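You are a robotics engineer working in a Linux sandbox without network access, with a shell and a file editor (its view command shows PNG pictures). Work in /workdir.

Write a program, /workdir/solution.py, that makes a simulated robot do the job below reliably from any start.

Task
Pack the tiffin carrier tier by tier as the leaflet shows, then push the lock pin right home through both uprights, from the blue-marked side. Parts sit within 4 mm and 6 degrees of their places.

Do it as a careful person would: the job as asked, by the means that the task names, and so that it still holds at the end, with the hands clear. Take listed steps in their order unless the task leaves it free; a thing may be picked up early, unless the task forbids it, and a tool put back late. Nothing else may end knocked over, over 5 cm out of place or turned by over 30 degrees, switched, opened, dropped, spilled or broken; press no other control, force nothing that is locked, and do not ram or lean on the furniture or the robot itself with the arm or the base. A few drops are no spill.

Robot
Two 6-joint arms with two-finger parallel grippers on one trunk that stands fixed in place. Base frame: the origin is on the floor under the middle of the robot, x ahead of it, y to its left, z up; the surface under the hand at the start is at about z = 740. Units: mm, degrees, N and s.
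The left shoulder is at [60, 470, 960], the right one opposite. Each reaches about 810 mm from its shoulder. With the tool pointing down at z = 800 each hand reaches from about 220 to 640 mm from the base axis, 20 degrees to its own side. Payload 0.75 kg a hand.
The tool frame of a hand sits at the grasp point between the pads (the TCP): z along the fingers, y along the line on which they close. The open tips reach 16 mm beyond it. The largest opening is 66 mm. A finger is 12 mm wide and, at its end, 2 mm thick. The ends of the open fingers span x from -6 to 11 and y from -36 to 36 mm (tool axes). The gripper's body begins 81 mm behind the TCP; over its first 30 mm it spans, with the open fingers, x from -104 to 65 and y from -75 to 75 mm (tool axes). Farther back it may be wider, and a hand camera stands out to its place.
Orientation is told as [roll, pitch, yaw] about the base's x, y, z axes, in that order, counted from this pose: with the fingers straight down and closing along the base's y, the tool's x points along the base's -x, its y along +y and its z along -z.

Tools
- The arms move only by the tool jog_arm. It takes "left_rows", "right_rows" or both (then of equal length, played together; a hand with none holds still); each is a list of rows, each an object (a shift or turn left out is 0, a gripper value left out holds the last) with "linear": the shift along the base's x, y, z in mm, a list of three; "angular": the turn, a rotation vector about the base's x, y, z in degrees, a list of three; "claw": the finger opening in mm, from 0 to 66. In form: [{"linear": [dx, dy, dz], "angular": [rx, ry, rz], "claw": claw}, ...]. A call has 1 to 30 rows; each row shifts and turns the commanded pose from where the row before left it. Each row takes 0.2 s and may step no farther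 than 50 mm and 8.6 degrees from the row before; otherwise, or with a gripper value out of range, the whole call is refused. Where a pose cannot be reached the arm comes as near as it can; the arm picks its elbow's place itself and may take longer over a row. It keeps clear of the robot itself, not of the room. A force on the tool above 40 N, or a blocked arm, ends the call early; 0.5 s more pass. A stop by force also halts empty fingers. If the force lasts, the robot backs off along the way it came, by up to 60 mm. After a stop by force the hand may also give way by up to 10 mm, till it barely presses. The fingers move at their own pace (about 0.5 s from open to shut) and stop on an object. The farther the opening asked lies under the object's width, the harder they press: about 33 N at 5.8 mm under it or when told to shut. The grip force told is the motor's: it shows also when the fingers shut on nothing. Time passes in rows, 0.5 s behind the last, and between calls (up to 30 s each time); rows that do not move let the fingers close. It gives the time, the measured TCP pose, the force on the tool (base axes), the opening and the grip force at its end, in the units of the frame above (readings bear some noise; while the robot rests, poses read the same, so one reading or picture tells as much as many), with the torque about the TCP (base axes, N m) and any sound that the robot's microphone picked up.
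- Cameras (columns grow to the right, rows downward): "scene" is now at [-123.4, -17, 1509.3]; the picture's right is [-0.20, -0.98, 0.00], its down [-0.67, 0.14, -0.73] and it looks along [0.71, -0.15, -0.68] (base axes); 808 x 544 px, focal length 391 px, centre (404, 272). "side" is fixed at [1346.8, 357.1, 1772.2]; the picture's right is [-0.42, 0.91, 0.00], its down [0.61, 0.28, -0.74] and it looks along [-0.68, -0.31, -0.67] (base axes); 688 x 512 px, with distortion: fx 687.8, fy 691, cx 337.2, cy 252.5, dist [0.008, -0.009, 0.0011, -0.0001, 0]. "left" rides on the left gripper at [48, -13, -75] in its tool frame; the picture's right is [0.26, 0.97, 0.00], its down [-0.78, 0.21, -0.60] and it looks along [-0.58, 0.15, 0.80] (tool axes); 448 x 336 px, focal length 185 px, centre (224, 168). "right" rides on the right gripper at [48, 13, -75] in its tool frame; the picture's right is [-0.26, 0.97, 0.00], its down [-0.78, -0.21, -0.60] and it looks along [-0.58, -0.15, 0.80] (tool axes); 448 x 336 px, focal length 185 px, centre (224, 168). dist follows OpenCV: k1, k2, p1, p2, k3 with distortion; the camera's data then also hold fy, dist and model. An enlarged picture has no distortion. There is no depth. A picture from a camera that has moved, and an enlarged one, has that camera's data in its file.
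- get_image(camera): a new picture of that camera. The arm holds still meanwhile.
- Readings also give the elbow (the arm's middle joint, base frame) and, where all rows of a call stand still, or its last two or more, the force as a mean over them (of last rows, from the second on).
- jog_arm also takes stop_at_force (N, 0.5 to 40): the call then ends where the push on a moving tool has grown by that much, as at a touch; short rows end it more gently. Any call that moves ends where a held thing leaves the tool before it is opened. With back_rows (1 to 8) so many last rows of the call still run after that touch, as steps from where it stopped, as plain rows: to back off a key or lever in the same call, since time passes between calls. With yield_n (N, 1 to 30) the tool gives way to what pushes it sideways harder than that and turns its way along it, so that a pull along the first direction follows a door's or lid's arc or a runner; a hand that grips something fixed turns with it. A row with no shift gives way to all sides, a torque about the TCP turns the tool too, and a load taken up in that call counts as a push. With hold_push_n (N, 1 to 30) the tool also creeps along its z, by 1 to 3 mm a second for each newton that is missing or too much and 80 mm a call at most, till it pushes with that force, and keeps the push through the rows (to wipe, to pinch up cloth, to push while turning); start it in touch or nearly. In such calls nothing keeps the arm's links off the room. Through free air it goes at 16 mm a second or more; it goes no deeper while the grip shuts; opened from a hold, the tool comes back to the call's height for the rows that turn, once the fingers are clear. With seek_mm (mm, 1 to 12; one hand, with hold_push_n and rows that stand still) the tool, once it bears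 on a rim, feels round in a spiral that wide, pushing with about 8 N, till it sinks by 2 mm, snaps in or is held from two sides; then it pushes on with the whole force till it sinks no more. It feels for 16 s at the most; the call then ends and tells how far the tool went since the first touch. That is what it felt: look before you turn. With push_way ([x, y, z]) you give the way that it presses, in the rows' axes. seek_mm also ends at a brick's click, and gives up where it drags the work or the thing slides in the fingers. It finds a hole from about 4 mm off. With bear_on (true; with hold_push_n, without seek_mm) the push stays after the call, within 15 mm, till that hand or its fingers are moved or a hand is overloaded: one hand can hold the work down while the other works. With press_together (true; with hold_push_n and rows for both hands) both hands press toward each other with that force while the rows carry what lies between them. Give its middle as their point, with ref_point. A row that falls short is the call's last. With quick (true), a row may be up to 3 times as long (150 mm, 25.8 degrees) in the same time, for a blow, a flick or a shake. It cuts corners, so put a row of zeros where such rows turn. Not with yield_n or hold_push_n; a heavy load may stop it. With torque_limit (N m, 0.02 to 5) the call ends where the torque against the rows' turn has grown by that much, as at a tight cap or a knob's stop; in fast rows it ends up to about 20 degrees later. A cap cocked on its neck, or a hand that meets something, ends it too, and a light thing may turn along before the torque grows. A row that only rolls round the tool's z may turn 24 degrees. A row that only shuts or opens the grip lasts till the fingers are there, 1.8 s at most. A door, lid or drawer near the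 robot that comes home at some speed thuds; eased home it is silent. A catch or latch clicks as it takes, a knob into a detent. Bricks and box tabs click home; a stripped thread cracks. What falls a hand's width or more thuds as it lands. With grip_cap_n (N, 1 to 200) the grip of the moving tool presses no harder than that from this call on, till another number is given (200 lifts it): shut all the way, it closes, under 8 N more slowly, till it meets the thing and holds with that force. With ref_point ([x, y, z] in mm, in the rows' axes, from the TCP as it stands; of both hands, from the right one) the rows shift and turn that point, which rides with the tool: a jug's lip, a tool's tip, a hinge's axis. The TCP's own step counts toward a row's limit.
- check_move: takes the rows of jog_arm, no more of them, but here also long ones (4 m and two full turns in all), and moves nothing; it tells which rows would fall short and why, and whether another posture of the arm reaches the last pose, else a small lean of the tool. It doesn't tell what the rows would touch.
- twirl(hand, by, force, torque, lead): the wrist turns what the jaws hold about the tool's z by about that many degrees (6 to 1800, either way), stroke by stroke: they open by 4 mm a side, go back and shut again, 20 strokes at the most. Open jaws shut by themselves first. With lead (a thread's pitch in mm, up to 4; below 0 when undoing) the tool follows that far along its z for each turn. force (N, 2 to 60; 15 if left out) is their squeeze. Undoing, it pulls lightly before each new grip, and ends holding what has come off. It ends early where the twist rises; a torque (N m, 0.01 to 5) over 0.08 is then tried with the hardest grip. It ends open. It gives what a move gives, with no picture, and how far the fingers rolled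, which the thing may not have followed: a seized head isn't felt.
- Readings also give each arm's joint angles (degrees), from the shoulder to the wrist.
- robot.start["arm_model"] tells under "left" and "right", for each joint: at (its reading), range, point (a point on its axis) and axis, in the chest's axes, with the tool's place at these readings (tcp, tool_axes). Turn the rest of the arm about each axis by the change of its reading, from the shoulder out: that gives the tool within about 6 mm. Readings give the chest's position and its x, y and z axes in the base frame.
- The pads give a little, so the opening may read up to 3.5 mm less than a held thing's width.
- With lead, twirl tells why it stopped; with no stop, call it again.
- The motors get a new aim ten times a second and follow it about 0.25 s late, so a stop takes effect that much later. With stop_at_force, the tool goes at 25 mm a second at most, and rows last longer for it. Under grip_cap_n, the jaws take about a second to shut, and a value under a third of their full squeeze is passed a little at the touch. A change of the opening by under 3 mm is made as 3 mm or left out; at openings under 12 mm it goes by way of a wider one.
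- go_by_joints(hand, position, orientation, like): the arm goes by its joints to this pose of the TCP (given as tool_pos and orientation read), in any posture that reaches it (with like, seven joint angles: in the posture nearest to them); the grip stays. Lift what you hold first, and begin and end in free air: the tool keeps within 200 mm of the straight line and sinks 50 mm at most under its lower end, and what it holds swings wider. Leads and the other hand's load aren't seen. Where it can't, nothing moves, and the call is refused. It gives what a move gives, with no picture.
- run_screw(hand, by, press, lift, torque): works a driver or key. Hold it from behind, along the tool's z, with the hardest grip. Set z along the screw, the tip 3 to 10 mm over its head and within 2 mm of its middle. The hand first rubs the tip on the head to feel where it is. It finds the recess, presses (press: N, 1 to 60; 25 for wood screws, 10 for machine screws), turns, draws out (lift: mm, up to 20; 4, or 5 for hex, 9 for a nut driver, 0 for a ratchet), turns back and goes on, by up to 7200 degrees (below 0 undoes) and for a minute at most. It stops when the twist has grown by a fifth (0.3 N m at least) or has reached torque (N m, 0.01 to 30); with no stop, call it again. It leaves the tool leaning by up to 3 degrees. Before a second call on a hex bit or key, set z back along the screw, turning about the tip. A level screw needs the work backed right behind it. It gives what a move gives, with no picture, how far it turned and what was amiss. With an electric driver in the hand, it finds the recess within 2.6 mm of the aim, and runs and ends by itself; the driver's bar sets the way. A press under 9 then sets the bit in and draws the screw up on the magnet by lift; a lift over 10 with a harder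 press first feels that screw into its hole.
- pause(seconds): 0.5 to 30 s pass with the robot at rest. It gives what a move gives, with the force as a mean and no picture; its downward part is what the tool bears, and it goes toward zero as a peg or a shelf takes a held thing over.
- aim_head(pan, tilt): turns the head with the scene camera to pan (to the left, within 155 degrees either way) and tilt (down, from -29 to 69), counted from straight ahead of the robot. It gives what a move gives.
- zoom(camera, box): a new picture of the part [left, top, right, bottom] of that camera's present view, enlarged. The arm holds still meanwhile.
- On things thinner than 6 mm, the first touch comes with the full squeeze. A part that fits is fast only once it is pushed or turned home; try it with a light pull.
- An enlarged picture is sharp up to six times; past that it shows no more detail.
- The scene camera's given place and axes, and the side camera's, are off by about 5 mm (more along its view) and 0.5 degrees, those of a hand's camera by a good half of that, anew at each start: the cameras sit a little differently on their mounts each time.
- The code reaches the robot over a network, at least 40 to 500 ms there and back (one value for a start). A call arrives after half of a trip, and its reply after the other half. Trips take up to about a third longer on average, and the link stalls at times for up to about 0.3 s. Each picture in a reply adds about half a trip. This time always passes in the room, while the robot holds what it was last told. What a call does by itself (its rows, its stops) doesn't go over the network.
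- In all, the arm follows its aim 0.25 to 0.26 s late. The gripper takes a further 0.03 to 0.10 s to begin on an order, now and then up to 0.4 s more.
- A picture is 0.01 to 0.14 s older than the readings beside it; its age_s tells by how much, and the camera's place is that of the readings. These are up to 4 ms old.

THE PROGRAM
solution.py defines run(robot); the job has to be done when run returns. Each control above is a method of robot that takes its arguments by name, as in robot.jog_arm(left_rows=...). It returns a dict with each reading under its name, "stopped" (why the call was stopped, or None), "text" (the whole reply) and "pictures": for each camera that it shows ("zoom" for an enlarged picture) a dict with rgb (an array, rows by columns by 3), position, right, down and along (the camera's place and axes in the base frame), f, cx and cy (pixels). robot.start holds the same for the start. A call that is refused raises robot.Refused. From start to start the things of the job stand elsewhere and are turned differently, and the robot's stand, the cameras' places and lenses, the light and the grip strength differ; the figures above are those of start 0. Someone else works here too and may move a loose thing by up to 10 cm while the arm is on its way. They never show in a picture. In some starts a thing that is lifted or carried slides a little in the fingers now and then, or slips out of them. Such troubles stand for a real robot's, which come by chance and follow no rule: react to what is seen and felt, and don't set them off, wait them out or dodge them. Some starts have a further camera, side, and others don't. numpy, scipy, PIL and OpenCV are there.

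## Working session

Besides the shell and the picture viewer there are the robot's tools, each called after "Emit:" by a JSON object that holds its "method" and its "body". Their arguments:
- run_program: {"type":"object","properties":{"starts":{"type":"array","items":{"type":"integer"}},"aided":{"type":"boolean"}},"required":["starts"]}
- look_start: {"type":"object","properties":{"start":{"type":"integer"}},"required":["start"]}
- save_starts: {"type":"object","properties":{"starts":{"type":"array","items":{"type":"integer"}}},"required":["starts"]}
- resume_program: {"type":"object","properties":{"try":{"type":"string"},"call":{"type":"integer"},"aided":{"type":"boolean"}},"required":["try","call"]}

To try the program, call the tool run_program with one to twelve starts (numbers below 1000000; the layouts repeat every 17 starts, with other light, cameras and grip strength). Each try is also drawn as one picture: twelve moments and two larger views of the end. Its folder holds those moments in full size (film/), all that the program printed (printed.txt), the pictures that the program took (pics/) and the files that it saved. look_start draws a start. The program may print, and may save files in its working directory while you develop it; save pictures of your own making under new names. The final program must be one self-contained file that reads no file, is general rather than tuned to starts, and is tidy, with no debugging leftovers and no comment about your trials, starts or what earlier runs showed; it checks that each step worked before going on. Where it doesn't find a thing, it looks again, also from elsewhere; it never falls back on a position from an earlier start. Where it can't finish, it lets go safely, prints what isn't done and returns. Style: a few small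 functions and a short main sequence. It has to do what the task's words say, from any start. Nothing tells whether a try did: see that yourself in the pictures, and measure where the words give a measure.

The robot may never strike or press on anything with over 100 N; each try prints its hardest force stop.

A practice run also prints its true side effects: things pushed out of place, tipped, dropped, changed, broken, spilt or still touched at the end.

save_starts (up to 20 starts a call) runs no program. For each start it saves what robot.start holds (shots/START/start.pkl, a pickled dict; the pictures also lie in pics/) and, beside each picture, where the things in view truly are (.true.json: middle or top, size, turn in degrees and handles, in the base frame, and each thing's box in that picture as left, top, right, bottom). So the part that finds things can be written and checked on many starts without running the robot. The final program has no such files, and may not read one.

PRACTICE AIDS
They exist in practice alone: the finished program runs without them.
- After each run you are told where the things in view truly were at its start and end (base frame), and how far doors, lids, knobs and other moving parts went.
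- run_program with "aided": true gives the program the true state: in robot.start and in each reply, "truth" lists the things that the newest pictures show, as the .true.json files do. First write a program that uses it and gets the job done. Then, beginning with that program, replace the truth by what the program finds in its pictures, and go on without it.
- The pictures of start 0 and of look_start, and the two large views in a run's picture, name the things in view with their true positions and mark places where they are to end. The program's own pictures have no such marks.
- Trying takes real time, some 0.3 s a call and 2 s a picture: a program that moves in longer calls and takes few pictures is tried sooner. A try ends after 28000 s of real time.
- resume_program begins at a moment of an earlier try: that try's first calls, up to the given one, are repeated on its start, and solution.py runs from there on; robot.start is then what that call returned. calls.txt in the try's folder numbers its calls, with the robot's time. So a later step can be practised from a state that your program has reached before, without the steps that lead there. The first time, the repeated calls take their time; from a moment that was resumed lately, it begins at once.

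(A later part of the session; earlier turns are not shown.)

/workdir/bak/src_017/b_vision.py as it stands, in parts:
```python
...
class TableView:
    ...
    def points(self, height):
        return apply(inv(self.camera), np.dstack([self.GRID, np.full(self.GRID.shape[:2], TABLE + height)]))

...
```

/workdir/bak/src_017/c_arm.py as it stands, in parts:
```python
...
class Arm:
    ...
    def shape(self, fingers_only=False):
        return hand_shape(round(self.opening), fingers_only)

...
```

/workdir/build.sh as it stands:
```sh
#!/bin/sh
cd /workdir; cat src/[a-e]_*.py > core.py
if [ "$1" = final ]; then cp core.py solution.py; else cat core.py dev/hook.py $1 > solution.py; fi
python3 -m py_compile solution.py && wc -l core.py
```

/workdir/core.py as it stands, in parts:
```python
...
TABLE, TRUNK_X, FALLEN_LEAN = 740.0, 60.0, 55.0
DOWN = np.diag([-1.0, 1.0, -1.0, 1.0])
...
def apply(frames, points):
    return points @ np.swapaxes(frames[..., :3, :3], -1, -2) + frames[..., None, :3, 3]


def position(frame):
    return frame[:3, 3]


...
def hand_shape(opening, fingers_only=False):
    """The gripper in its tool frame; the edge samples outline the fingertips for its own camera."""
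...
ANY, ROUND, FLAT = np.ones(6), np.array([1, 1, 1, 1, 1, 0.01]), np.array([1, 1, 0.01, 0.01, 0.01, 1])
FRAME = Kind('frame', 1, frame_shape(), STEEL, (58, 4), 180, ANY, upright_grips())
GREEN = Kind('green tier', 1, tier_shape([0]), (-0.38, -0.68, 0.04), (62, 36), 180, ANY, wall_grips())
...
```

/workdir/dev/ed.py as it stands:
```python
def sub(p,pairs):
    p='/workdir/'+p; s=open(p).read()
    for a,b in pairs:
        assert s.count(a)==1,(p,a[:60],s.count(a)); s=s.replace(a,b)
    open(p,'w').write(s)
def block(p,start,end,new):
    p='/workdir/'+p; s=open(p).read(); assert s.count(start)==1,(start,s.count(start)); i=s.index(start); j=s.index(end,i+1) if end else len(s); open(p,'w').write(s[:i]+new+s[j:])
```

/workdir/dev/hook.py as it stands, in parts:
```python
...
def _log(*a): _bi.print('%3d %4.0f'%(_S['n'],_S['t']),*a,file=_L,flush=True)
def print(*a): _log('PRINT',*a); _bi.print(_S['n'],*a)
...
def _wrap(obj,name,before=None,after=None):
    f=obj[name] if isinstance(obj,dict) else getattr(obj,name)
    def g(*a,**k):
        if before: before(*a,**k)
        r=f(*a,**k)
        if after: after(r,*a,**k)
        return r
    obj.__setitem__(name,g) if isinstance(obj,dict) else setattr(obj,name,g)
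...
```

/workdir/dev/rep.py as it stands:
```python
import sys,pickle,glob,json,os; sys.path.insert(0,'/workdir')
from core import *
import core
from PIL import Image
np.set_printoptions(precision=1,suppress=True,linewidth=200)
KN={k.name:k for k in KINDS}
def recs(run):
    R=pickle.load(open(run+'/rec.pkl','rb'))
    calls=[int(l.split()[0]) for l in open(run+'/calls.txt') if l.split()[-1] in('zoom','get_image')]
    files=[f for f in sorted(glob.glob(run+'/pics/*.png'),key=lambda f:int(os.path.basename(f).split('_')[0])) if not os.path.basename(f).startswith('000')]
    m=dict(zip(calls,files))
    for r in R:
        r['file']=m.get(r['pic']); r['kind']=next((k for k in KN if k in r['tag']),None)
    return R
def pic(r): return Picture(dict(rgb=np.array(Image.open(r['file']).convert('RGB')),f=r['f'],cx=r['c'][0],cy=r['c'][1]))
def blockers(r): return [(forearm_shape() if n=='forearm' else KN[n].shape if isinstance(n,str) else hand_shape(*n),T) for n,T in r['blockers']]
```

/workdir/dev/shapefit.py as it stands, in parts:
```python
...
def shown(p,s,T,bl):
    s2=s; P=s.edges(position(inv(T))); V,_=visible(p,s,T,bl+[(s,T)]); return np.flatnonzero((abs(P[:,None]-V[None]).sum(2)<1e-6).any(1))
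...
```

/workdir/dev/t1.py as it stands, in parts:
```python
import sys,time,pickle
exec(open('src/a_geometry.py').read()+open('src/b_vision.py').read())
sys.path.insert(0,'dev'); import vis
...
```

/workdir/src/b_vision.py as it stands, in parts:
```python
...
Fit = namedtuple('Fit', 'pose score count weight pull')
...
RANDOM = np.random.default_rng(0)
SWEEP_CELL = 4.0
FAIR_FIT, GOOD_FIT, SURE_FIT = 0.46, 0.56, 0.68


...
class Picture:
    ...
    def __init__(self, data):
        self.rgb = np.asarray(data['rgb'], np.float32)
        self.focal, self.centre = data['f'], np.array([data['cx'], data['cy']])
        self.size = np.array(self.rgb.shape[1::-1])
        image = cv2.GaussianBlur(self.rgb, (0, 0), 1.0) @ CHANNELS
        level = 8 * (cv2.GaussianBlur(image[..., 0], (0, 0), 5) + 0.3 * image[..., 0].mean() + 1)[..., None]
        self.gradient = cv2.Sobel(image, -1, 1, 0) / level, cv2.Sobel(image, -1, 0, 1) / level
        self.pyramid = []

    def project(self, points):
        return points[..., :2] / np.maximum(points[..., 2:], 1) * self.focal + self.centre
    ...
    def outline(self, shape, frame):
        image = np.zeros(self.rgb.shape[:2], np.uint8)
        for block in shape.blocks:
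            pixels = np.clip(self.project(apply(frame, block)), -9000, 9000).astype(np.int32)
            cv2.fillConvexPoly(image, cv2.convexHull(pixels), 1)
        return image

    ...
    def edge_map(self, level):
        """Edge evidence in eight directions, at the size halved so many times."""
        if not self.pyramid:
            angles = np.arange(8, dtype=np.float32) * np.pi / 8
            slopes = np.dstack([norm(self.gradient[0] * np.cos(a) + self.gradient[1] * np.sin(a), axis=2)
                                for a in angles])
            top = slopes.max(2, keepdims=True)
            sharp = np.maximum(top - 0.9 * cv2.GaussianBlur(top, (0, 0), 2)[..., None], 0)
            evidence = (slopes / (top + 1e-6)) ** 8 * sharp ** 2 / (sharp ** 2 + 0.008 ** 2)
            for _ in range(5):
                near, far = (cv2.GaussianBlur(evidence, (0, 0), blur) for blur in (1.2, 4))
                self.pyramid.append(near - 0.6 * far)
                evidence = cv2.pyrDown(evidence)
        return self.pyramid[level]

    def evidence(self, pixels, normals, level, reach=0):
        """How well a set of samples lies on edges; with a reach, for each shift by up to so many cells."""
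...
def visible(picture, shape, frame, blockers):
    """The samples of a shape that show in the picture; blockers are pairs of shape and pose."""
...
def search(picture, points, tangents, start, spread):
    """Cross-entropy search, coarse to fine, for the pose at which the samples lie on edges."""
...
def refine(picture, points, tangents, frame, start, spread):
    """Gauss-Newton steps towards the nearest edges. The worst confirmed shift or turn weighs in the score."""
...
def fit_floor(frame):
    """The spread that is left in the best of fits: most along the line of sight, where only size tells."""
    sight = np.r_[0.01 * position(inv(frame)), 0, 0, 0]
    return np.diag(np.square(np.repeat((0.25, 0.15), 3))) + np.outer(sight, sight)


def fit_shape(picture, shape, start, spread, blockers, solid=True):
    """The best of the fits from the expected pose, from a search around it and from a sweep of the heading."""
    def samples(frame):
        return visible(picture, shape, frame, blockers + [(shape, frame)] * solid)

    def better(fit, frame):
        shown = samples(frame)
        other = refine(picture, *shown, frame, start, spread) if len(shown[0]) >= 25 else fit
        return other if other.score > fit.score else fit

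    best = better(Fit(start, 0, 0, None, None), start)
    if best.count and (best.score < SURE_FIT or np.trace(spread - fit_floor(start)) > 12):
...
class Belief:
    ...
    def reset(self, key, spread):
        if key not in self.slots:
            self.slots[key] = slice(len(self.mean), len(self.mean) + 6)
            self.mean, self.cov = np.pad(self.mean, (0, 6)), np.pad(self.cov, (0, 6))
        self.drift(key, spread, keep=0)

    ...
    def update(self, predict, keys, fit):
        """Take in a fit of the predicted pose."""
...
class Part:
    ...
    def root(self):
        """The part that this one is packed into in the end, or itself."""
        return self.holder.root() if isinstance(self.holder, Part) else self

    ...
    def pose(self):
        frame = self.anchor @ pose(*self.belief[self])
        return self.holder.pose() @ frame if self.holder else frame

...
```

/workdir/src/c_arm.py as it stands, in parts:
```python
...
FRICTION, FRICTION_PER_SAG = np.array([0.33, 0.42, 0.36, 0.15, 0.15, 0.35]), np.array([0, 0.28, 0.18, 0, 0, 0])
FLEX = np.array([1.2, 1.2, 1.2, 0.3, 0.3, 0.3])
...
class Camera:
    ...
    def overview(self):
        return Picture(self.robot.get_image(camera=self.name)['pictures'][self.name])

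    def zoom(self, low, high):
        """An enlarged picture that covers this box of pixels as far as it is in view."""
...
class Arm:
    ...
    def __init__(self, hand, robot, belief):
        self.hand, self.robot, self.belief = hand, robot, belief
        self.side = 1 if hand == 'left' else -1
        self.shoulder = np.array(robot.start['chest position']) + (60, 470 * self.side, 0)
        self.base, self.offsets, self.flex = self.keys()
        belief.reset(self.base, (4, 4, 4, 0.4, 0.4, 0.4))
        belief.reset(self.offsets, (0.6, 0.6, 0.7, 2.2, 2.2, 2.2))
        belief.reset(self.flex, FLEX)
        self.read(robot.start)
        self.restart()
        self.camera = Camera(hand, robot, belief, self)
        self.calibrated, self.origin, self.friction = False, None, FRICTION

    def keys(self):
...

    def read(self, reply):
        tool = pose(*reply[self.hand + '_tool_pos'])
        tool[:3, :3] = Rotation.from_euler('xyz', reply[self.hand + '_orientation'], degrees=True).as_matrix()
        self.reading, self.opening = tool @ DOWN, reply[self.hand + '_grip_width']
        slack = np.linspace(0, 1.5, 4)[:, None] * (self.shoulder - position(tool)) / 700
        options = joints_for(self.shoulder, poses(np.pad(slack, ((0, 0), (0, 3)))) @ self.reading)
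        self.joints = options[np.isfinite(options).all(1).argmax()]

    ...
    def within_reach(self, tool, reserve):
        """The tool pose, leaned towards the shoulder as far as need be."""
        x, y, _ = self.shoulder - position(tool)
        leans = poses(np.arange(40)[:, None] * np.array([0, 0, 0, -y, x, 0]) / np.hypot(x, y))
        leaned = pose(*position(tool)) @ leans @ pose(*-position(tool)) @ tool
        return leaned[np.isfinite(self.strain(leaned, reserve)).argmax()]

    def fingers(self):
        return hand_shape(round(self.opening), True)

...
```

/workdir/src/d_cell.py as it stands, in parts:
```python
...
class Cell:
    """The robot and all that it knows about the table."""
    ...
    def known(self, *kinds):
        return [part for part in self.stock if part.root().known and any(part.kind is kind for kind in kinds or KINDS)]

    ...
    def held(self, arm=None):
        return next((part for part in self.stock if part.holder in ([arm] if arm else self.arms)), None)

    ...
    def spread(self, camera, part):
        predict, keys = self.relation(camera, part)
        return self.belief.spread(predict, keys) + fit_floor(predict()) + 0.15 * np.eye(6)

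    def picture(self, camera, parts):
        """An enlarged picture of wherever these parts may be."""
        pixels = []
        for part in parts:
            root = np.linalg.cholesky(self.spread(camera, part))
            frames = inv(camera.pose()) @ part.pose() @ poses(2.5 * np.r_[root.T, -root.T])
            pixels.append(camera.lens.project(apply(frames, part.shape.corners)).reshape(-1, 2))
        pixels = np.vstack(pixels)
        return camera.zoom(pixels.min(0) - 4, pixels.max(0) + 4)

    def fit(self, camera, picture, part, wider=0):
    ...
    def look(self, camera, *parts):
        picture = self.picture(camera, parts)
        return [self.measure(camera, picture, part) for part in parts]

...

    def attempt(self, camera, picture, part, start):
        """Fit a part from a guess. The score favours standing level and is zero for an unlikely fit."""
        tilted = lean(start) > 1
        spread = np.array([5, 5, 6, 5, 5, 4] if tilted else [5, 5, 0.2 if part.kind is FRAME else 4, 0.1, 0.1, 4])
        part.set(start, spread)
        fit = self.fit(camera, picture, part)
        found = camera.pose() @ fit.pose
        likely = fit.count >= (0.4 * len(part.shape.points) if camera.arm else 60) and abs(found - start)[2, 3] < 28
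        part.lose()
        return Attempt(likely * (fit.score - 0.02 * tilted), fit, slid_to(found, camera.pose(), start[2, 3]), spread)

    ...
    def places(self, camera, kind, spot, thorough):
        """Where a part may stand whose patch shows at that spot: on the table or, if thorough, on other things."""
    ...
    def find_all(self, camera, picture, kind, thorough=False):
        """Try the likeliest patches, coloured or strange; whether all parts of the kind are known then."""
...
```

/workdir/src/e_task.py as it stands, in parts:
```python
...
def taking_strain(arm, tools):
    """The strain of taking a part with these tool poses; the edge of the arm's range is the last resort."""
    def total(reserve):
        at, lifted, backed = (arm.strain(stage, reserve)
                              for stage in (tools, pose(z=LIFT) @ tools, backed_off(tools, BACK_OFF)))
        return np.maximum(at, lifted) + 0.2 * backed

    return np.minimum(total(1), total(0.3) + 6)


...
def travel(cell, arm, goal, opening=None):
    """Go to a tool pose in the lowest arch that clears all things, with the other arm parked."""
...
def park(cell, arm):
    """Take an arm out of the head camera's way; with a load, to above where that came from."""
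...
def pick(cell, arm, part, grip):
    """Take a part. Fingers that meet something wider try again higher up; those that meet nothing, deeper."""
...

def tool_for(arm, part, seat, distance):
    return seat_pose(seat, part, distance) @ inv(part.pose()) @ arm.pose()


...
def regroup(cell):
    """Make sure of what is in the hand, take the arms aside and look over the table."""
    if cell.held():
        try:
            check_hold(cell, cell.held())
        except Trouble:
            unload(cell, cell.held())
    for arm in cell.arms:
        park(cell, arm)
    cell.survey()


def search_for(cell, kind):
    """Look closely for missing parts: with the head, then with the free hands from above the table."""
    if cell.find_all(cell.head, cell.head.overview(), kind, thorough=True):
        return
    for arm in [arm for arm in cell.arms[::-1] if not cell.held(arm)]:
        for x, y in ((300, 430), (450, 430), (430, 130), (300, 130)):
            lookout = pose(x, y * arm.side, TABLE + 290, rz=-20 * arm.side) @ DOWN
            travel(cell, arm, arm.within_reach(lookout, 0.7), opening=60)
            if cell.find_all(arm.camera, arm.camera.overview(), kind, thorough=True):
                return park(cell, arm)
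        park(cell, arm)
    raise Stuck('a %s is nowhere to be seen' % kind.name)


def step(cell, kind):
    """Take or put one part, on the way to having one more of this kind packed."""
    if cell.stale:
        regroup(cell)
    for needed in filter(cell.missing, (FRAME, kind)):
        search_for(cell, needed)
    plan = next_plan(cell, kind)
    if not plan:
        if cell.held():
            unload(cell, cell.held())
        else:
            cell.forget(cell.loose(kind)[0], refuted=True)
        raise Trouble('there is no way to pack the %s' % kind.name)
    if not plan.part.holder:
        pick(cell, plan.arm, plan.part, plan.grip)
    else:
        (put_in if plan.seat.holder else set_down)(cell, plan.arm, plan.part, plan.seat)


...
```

View /tmp/m.png

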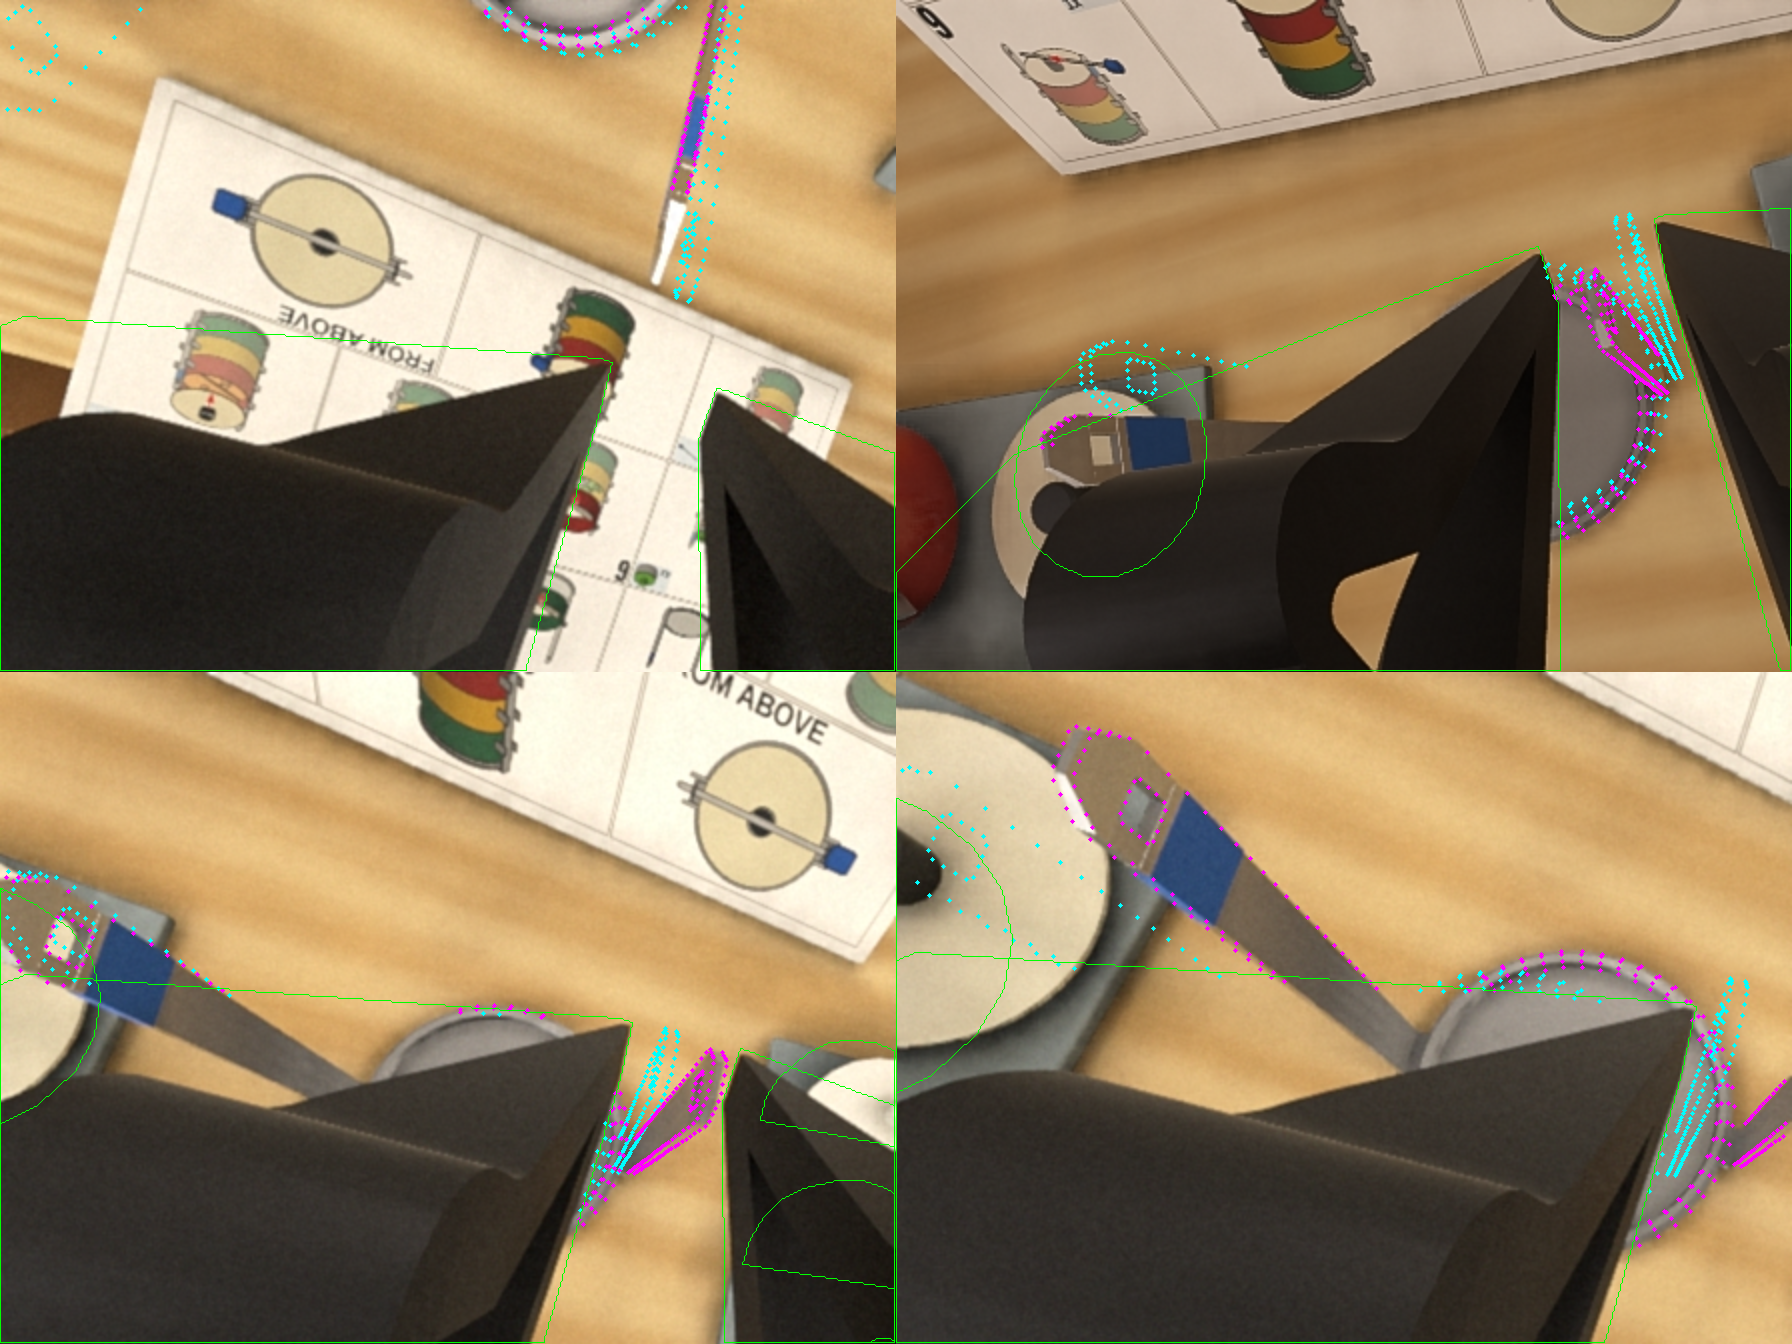

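```bash
cd /workdir && cp -r src bak/src_040 && cat > /tmp/e3.py <<'EOF'
import sys; sys.path.insert(0,'dev')
from ed import sub
sub('src/b_vision.py',[
("""        self.pyramid = []

    def project""","""        self.pyramid, self.fingers = [], np.zeros(self.rgb.shape[:2], np.uint8)

    def project"""),
('''        """Edge evidence in eight directions, at the size halved so many times."""''',
 '''        """Edge evidence in eight directions, at the size halved so many times. The fingers' edges are left out."""'''),
("""            for _ in range(5):
                near, far""","""            evidence[cv2.dilate(self.fingers, np.ones((9, 9))) > 0] = 0
            for _ in range(5):
                near, far"""),
("""        other = refine(picture, *shown, frame, start, spread) if len(shown[0]) >= 25 else fit
        return other if other.score > fit.score else fit

    best =""","""        other = refine(picture, *shown, frame, start, spread) if len(shown[0]) >= least else fit
        return other if other.score > fit.score else fit

    least = max(25, KEEP[0] * len(samples(start)[0]))
    best ="""),
("SWEEP_CELL = 4.0\n","SWEEP_CELL = 4.0\nKEEP = [0.6]\n"),
])
EOF
python3 /tmp/e3.py; ./build.sh; cat > dev/g2.py <<'EOF'
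import sys; sys.path.insert(0,'dev')
from rep import *
import collections
from multiprocessing import Pool
cv2.setNumThreads(1)
def load(r,mask):
    p=pic(r)
    if mask:
        for n,T in r['blockers']:
            if isinstance(n,tuple) and n[1]: p.fingers=p.outline(hand_shape(*n),T)
    return p
def meas(p,r,B):
    k=KN[r['kind']]; fr=k.freedom*(FLAT if k is FRAME else ANY)
    f=lambda w:fit_shape(p,k.shape,r['start'],r['spread']+np.diag(np.square(w*fr)),B)
    fit=f(0)
    for w in(6,0,9):
        if fit.score<GOOD_FIT:
            o=f(w); fit=o if (o.score-fit.score)*np.sqrt(o.count)>.2*w else fit
    return fit
def one(r):
    B=blockers(r); sh=KN[r['kind']].shape; root=np.linalg.cholesky(r['spread']); res={}; F=[]
    for name,mask,keep in(('old',0,0),('mask',1,0),('keep',0,.6),('both',1,.6)):
        core.KEEP[0]=keep; p=load(r,mask); res[name]=[meas(p,r,B) for _ in range(3)]; F+=res[name]
    F+=[fit_shape(p,sh,r['start']@pose(*root@np.random.randn(6)),r['spread'],B) for _ in range(10)]
    ref=max(F,key=lambda f:(f.score-.35)*np.sqrt(f.count))
    P=sh.points[::10] if r['kind'] not in('lid','chutney pot','lock pin') else np.array([[0,0,15.]])
    cls=lambda f:'rej' if f.score<FAIR_FIT else 'ok' if norm(apply(f.pose,P)-apply(ref.pose,P),axis=1).mean()<6 else 'BAD'
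    return r['run'],r['pic'],r['kind'],ref.score,{k:[cls(f) for f in v] for k,v in res.items()}
if __name__=='__main__':
    R=[]
    for d in sorted(glob.glob('runs/03[0-4]_start*')+glob.glob('runs/04*_start*')+glob.glob('runs/02[3-9]_start*')):
        try: rs=recs(d)
        except Exception: continue
        for r in rs:
            if r['tag'].split('/')[0] in('left','right') and r['ok'] is not None and r['file'] and np.sqrt(np.diag(r['spread'])[:3].max())>9: r['run']=d[5:]; R.append(r)
    print(len(R),collections.Counter(r['kind'] for r in R),flush=True)
    C=collections.defaultdict(collections.Counter)
    with Pool(2) as P:
        for run,pc,kind,sc,res in P.imap_unordered(one,R):
            if sc<.55: C['noref'][kind]+=1; continue
            for k,v in res.items(): C[kind=='frame',k].update(v)
            if any(x!='ok' for x in res['both']): print(run,pc,kind,'%.2f'%sc,res['old'],res['both'],flush=True)
    for k in C: print(k,dict(C[k]))
EOF
OMP_NUM_THREADS=1 timeout 570 python3 dev/g2.py
```

```text
1743 core.py
156 Counter({'frame': 65, 'chutney pot': 29, 'rice box': 28, 'green tier': 23, 'curry box': 4, 'lock pin': 4, 'red tier': 3})
023_start35 26 frame 0.73 ['rej', 'ok', 'ok'] ['rej', 'ok', 'ok']
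023_start56 75 frame 0.66 ['ok', 'ok', 'ok'] ['rej', 'rej', 'rej']
023_start57 38 frame 0.72 ['BAD', 'BAD', 'BAD'] ['BAD', 'BAD', 'BAD']
023_start57 616 frame 0.65 ['BAD', 'BAD', 'BAD'] ['BAD', 'BAD', 'BAD']
023_start65 26 frame 0.76 ['ok', 'ok', 'ok'] ['ok', 'ok', 'BAD']
031_start72 652 lock pin 0.61 ['ok', 'BAD', 'ok'] ['rej', 'rej', 'BAD']
031_start72 753 red tier 0.74 ['ok', 'BAD', 'BAD'] ['BAD', 'BAD', 'BAD']
031_start72 761 lock pin 0.58 ['BAD', 'BAD', 'BAD'] ['ok', 'rej', 'rej']
031_start75 629 frame 0.70 ['BAD', 'BAD', 'BAD'] ['BAD', 'BAD', 'BAD']
031_start76 565 frame 0.67 ['BAD', 'BAD', 'BAD'] ['BAD', 'BAD', 'ok']
031_start78 744 frame 0.58 ['BAD', 'ok', 'BAD'] ['BAD', 'ok', 'BAD']
040_start116 28 frame 0.72 ['rej', 'rej', 'rej'] ['rej', 'rej', 'rej']
040_start116 74 frame 0.80 ['ok', 'BAD', 'rej'] ['rej', 'rej', 'rej']
040_start116 105 frame 0.65 ['rej', 'rej', 'BAD'] ['BAD', 'BAD', 'BAD']
040_start116 126 frame 0.64 ['rej', 'rej', 'rej'] ['BAD', 'BAD', 'BAD']
(True, 'old') {'ok': 142, 'rej': 10, 'BAD': 28}
(True, 'mask') {'ok': 148, 'BAD': 25, 'rej': 7}
(True, 'keep') {'ok': 133, 'rej': 22, 'BAD': 25}
(True, 'both') {'ok': 150, 'rej': 10, 'BAD': 20}
(False, 'old') {'ok': 232, 'rej': 4, 'BAD': 7}
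(False, 'mask') {'ok': 232, 'rej': 8, 'BAD': 3}
(False, 'keep') {'ok': 232, 'rej': 9, 'BAD': 2}
(False, 'both') {'ok': 235, 'rej': 4, 'BAD': 4}
noref {'rice box': 3, 'chutney pot': 3, 'frame': 5, 'curry box': 3, 'red tier': 1}
```

```bash
cd /workdir && cat > /tmp/e4.py <<'EOF'
import sys; sys.path.insert(0,'dev')
from ed import sub
sub('src/b_vision.py',[
("SWEEP_CELL = 4.0\nKEEP = [0.6]\n","SWEEP_CELL = 4.0\n"),
("""    least = max(25, KEEP[0] * len(samples(start)[0]))
    best = better(Fit(start, 0, 0, None, None), start)
    if best.count and (best.score < SURE_FIT or np.trace(spread - fit_floor(start)) > 12):
        best = better(best, search(picture, *samples(start), start, spread))
""","""    expected = samples(start)
    least = max(25, 0.6 * len(expected[0]))
    best = better(Fit(start, 0, 0, None, None), start)
    if best.count and (best.score < SURE_FIT or np.trace(spread - fit_floor(start)) > 12):
        best = better(best, search(picture, *expected, start, spread))
"""),
])
sub('src/c_arm.py',[
("""        belief.reset(self.base, (4, 4, 4, 0.4, 0.4, 0.4))
        belief.reset(self.offsets, (0.6, 0.6, 0.7, 2.2, 2.2, 2.2))
        belief.reset(self.flex, FLEX)
        self.read""","""        self.unlearn()
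        self.read"""),
("""        self.calibrated, self.origin, self.friction = False, None, FRICTION
""","""        self.calibrated, self.oriented, self.misses, self.origin, self.friction = False, False, [], None, FRICTION
"""),
("""    def read(self, reply):""","""    def unlearn(self):
        \"\"\"Know no more about the arm's errors than how large they may be.\"\"\"
        self.belief.reset(self.base, (4, 4, 4, 0.4, 0.4, 0.4))
        self.belief.reset(self.offsets, (0.6, 0.6, 0.7, 2.2, 2.2, 2.2))
        self.belief.reset(self.flex, FLEX)

    def read(self, reply):"""),
])
sub('src/d_cell.py',[
("""        return camera.zoom(pixels.min(0) - 4, pixels.max(0) + 4)
""","""        picture = camera.zoom(pixels.min(0) - 4, pixels.max(0) + 4)
        if camera.arm:
            picture.fingers = picture.outline(camera.arm.fingers(), inv(camera.pose()) @ camera.arm.pose())
        return picture
"""),
("""    def attempt(self, camera""","""    def register(self, arm):
        \"\"\"Measure the parts that a hand sees best, the thin frame last. Tells how many the head sees as well.\"\"\"
        def shown(part):
            frame = inv(arm.camera.pose()) @ part.pose()
            return len(visible(arm.camera.lens, part.shape, frame, self.blockers(arm.camera, part) + [(part.shape, frame)])[0])

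        marks = sorted((part for part in self.known() if part is not self.frame), key=shown)[::-1][:3] + self.known(FRAME)
        return sum(shown(part) > 100 and self.look(self.head, part) == self.look(arm.camera, part) == [True] for part in marks)

    def attempt(self, camera"""),
])
sub('src/e_task.py',[
("""    \"\"\"The strain of taking a part with these tool poses; the edge of the arm's range is the last resort.\"\"\"""",
 """    \"\"\"The strain of taking a part with these tool poses; more at the edge of the range, and where it just failed.\"\"\""""),
("""    return np.minimum(total(1), total(0.3) + 6)
""","""    failed = sum(norm(position((tools - miss) @ arm.camera.mount), axis=-1) < 30 for miss in arm.misses)
    return np.minimum(total(1), total(0.3) + 6) + 6 * failed
"""),
("""def tool_for(arm, part, seat, distance):""","""def take(cell, arm, part, grip):
    \"\"\"Pick a part. A miss is remembered, and a second one in a row casts doubt on the arm.\"\"\"
    tool = part.pose() @ grip.tool
    try:
        pick(cell, arm, part, grip)
        arm.misses = []
    except Trouble:
        arm.oriented, arm.misses = not arm.misses, arm.misses + [tool]
        raise


def tool_for(arm, part, seat, distance):"""),
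("""def search_for(cell, kind):""","""def lookouts(cell, arm):
    \"\"\"Take a free hand from one place above its half of the table to the next.\"\"\"
    for x, y in ((300, 430), (400, 160), (450, 430), (300, 130)):
        lookout = pose(x, y * arm.side, TABLE + 290, rz=-20 * arm.side) @ DOWN
        travel(cell, arm, arm.within_reach(lookout, 0.7), opening=60)
        yield arm.camera


def orient(cell, arm):
    \"\"\"Learn afresh how far off an arm is, from parts that it sees at two places.\"\"\"
    arm.unlearn()
    arm.oriented, cell.stale, places = True, True, 0
    for _ in lookouts(cell, arm):
        places += cell.register(arm) > 0
        if places == 2:
            break


def search_for(cell, kind):"""),
("""        for x, y in ((300, 430), (450, 430), (430, 130), (300, 130)):
            lookout = pose(x, y * arm.side, TABLE + 290, rz=-20 * arm.side) @ DOWN
            travel(cell, arm, arm.within_reach(lookout, 0.7), opening=60)
            if cell.find_all(arm.camera, arm.camera.overview(), kind, thorough=True):
                return park(cell, arm)
        park(cell, arm)
""","""        found = any(cell.find_all(camera, camera.overview(), kind, thorough=True) for camera in lookouts(cell, arm))
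        park(cell, arm)
        if found:
            return
"""),
("""    for needed in filter(cell.missing, (FRAME, kind)):
""","""    for arm in cell.arms:
        if not arm.oriented and not cell.held():
            return orient(cell, arm)
    for needed in filter(cell.missing, (FRAME, kind)):
"""),
("        pick(cell, plan.arm, plan.part, plan.grip)\n    else","        take(cell, plan.arm, plan.part, plan.grip)\n    else"),
])
EOF
python3 /tmp/e4.py; cat > dev/first.py <<'EOF'

def _run(robot):
    cell = Cell(robot)
    for _ in range(14):
        try:
            step(cell, GREEN)
        except Trouble as t:
            print('Looking again:', t); cell.stale = True
        if cell.held() and cell.held().kind is GREEN: break
    print('done')
def _sd(s,camera,picture,part):
    if camera.arm: _log('     sd',np.sqrt(np.diag(s.spread(camera,part))))
_wrap(Cell,'measure',before=_sd)
for _n in('orient',): _wrap(_G,_n,before=lambda *a,_n=_n,**k:_log(_n.upper()))
EOF
./build.sh dev/first.py
```

```text
1790 core.py
```

Emit:
{"method": "run_program", "body": {"starts": [116,133], "aided": true}}

```text
start 116: the program ran to its end; ended at 1607 s after 695 calls; force stops 0; side effects: tiffin frame is still touched; picture: runs/041_start116/film.png
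truly, at the start (base frame, mm): tiffin frame middle [540.0, 52.0, 829.0], turned 91.0 degrees; green tier middle [399.0, 305.0, 773.0], turned 39.0 degrees; rice box middle [596.0, -146.0, 766.0], turned -90.0 degrees; rice box middle [597.0, -284.0, 766.0], turned -89.0 degrees; yellow tier middle [415.0, 450.0, 773.0], turned -51.0 degrees; chutney pot middle [328.0, 121.0, 757.0], turned -121.0 degrees; chutney pot middle [439.0, -180.0, 766.0], turned -89.0 degrees; chutney pot middle [439.0, -252.0, 766.0], turned -89.0 degrees; chutney pot middle [685.0, -284.0, 757.0], turned -174.0 degrees; red tier middle [560.0, 434.0, 773.0], turned 39.0 degrees; curry box middle [516.0, -147.0, 766.0], turned -89.0 degrees; curry box middle [392.0, -425.0, 757.0], turned -146.0 degrees; tiffin lid middle [544.0, 289.0, 762.0], turned -96.0 degrees; lock pin middle [375.0, -219.0, 761.0], turned 93.0 degrees; tier board middle [479.0, 370.0, 744.0], turned -96.0 degrees; pot board middle [487.0, -216.0, 750.0], turned -89.0 degrees
truly, at the end (base frame, mm): tiffin frame middle [196.0, -17.0, 805.0], turned -90.0 degrees; green tier middle [399.0, 305.0, 773.0], turned 39.0 degrees; rice box middle [596.0, -146.0, 766.0], turned -90.0 degrees; rice box middle [597.0, -284.0, 766.0], turned -89.0 degrees; yellow tier middle [415.0, 450.0, 773.0], turned -51.0 degrees; chutney pot middle [328.0, 121.0, 757.0], turned -121.0 degrees; chutney pot middle [439.0, -180.0, 766.0], turned -89.0 degrees; chutney pot middle [439.0, -252.0, 766.0], turned -89.0 degrees; chutney pot middle [685.0, -284.0, 757.0], turned -174.0 degrees; red tier middle [560.0, 434.0, 773.0], turned 39.0 degrees; curry box middle [516.0, -147.0, 766.0], turned -89.0 degrees; curry box middle [392.0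, -425.0, 757.0], turned -146.0 degrees; tiffin lid middle [544.0, 289.0, 762.0], turned -96.0 degrees; lock pin middle [375.0, -219.0, 761.0], turned 93.0 degrees
183 Looking again: there is no way to pack the green tier
244 Looking again: there is no way to pack the green tier
307 Looking again: there is no way to pack the green tier
385 Looking again: there is no way to pack the green tier
448 Looking again: there is no way to pack the green tier
481 Looking again: there is no way to pack the green tier
539 Looking again: there is no way to pack the green tier
602 Looking again: there is no way to pack the green tier
635 Looking again: there is no way to pack the green tier
695 Looking again: there is no way to pack the green tier
695 done

start 133: the program ran to its end; ended at 237 s after 178 calls; force stops 0; side effects: tiffin tier0 is still touched; picture: runs/041_start133/film.png
truly, at the start (base frame, mm): tiffin frame middle [540.0, 52.0, 829.0], turned 91.0 degrees; green tier middle [399.0, 305.0, 773.0], turned 39.0 degrees; rice box middle [596.0, -146.0, 766.0], turned -90.0 degrees; rice box middle [597.0, -284.0, 766.0], turned -89.0 degrees; yellow tier middle [415.0, 450.0, 773.0], turned -51.0 degrees; chutney pot middle [328.0, 121.0, 757.0], turned -121.0 degrees; chutney pot middle [439.0, -180.0, 766.0], turned -89.0 degrees; chutney pot middle [439.0, -252.0, 766.0], turned -89.0 degrees; chutney pot middle [685.0, -284.0, 757.0], turned -174.0 degrees; red tier middle [560.0, 434.0, 773.0], turned 39.0 degrees; curry box middle [516.0, -147.0, 766.0], turned -89.0 degrees; curry box middle [392.0, -425.0, 757.0], turned -146.0 degrees; tiffin lid middle [544.0, 289.0, 762.0], turned -96.0 degrees; lock pin middle [375.0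, -219.0, 761.0], turned 93.0 degrees; pot board middle [487.0, -216.0, 750.0], turned -89.0 degrees; tier board middle [479.0, 370.0, 744.0], turned -96.0 degrees
truly, at the end (base frame, mm): tiffin frame middle [354.0, -5.0, 829.0], turned -120.0 degrees; green tier middle [400.0, 304.0, 798.0], turned 39.0 degrees; rice box middle [596.0, -146.0, 766.0], turned -90.0 degrees; rice box middle [597.0, -284.0, 766.0], turned -89.0 degrees; yellow tier middle [415.0, 450.0, 773.0], turned -51.0 degrees; chutney pot middle [328.0, 121.0, 757.0], turned -121.0 degrees; chutney pot middle [439.0, -180.0, 766.0], turned -89.0 degrees; chutney pot middle [439.0, -252.0, 766.0], turned -89.0 degrees; chutney pot middle [685.0, -284.0, 757.0], turned -174.0 degrees; red tier middle [560.0, 434.0, 773.0], turned 39.0 degrees; curry box middle [516.0, -147.0, 766.0], turned -89.0 degrees; curry box middle [392.0, -425.0, 757.0], turned -146.0 degrees; tiffin lid middle [544.0, 289.0, 762.0], turned -96.0 degrees; lock pin middle [375.0, -219.0, 761.0], turned 93.0 degrees; tier board middle [479.0, 370.0, 744.0], turned -96.0 degrees; tiffin leaflet middle [806.0, 72.0, 873.0], turned -97.0 degrees
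107 Looking again: the left arm was stopped: stopped in row 20 (left hand): the held thing left the tool; the commanded pose is now the measured one
178 done
```

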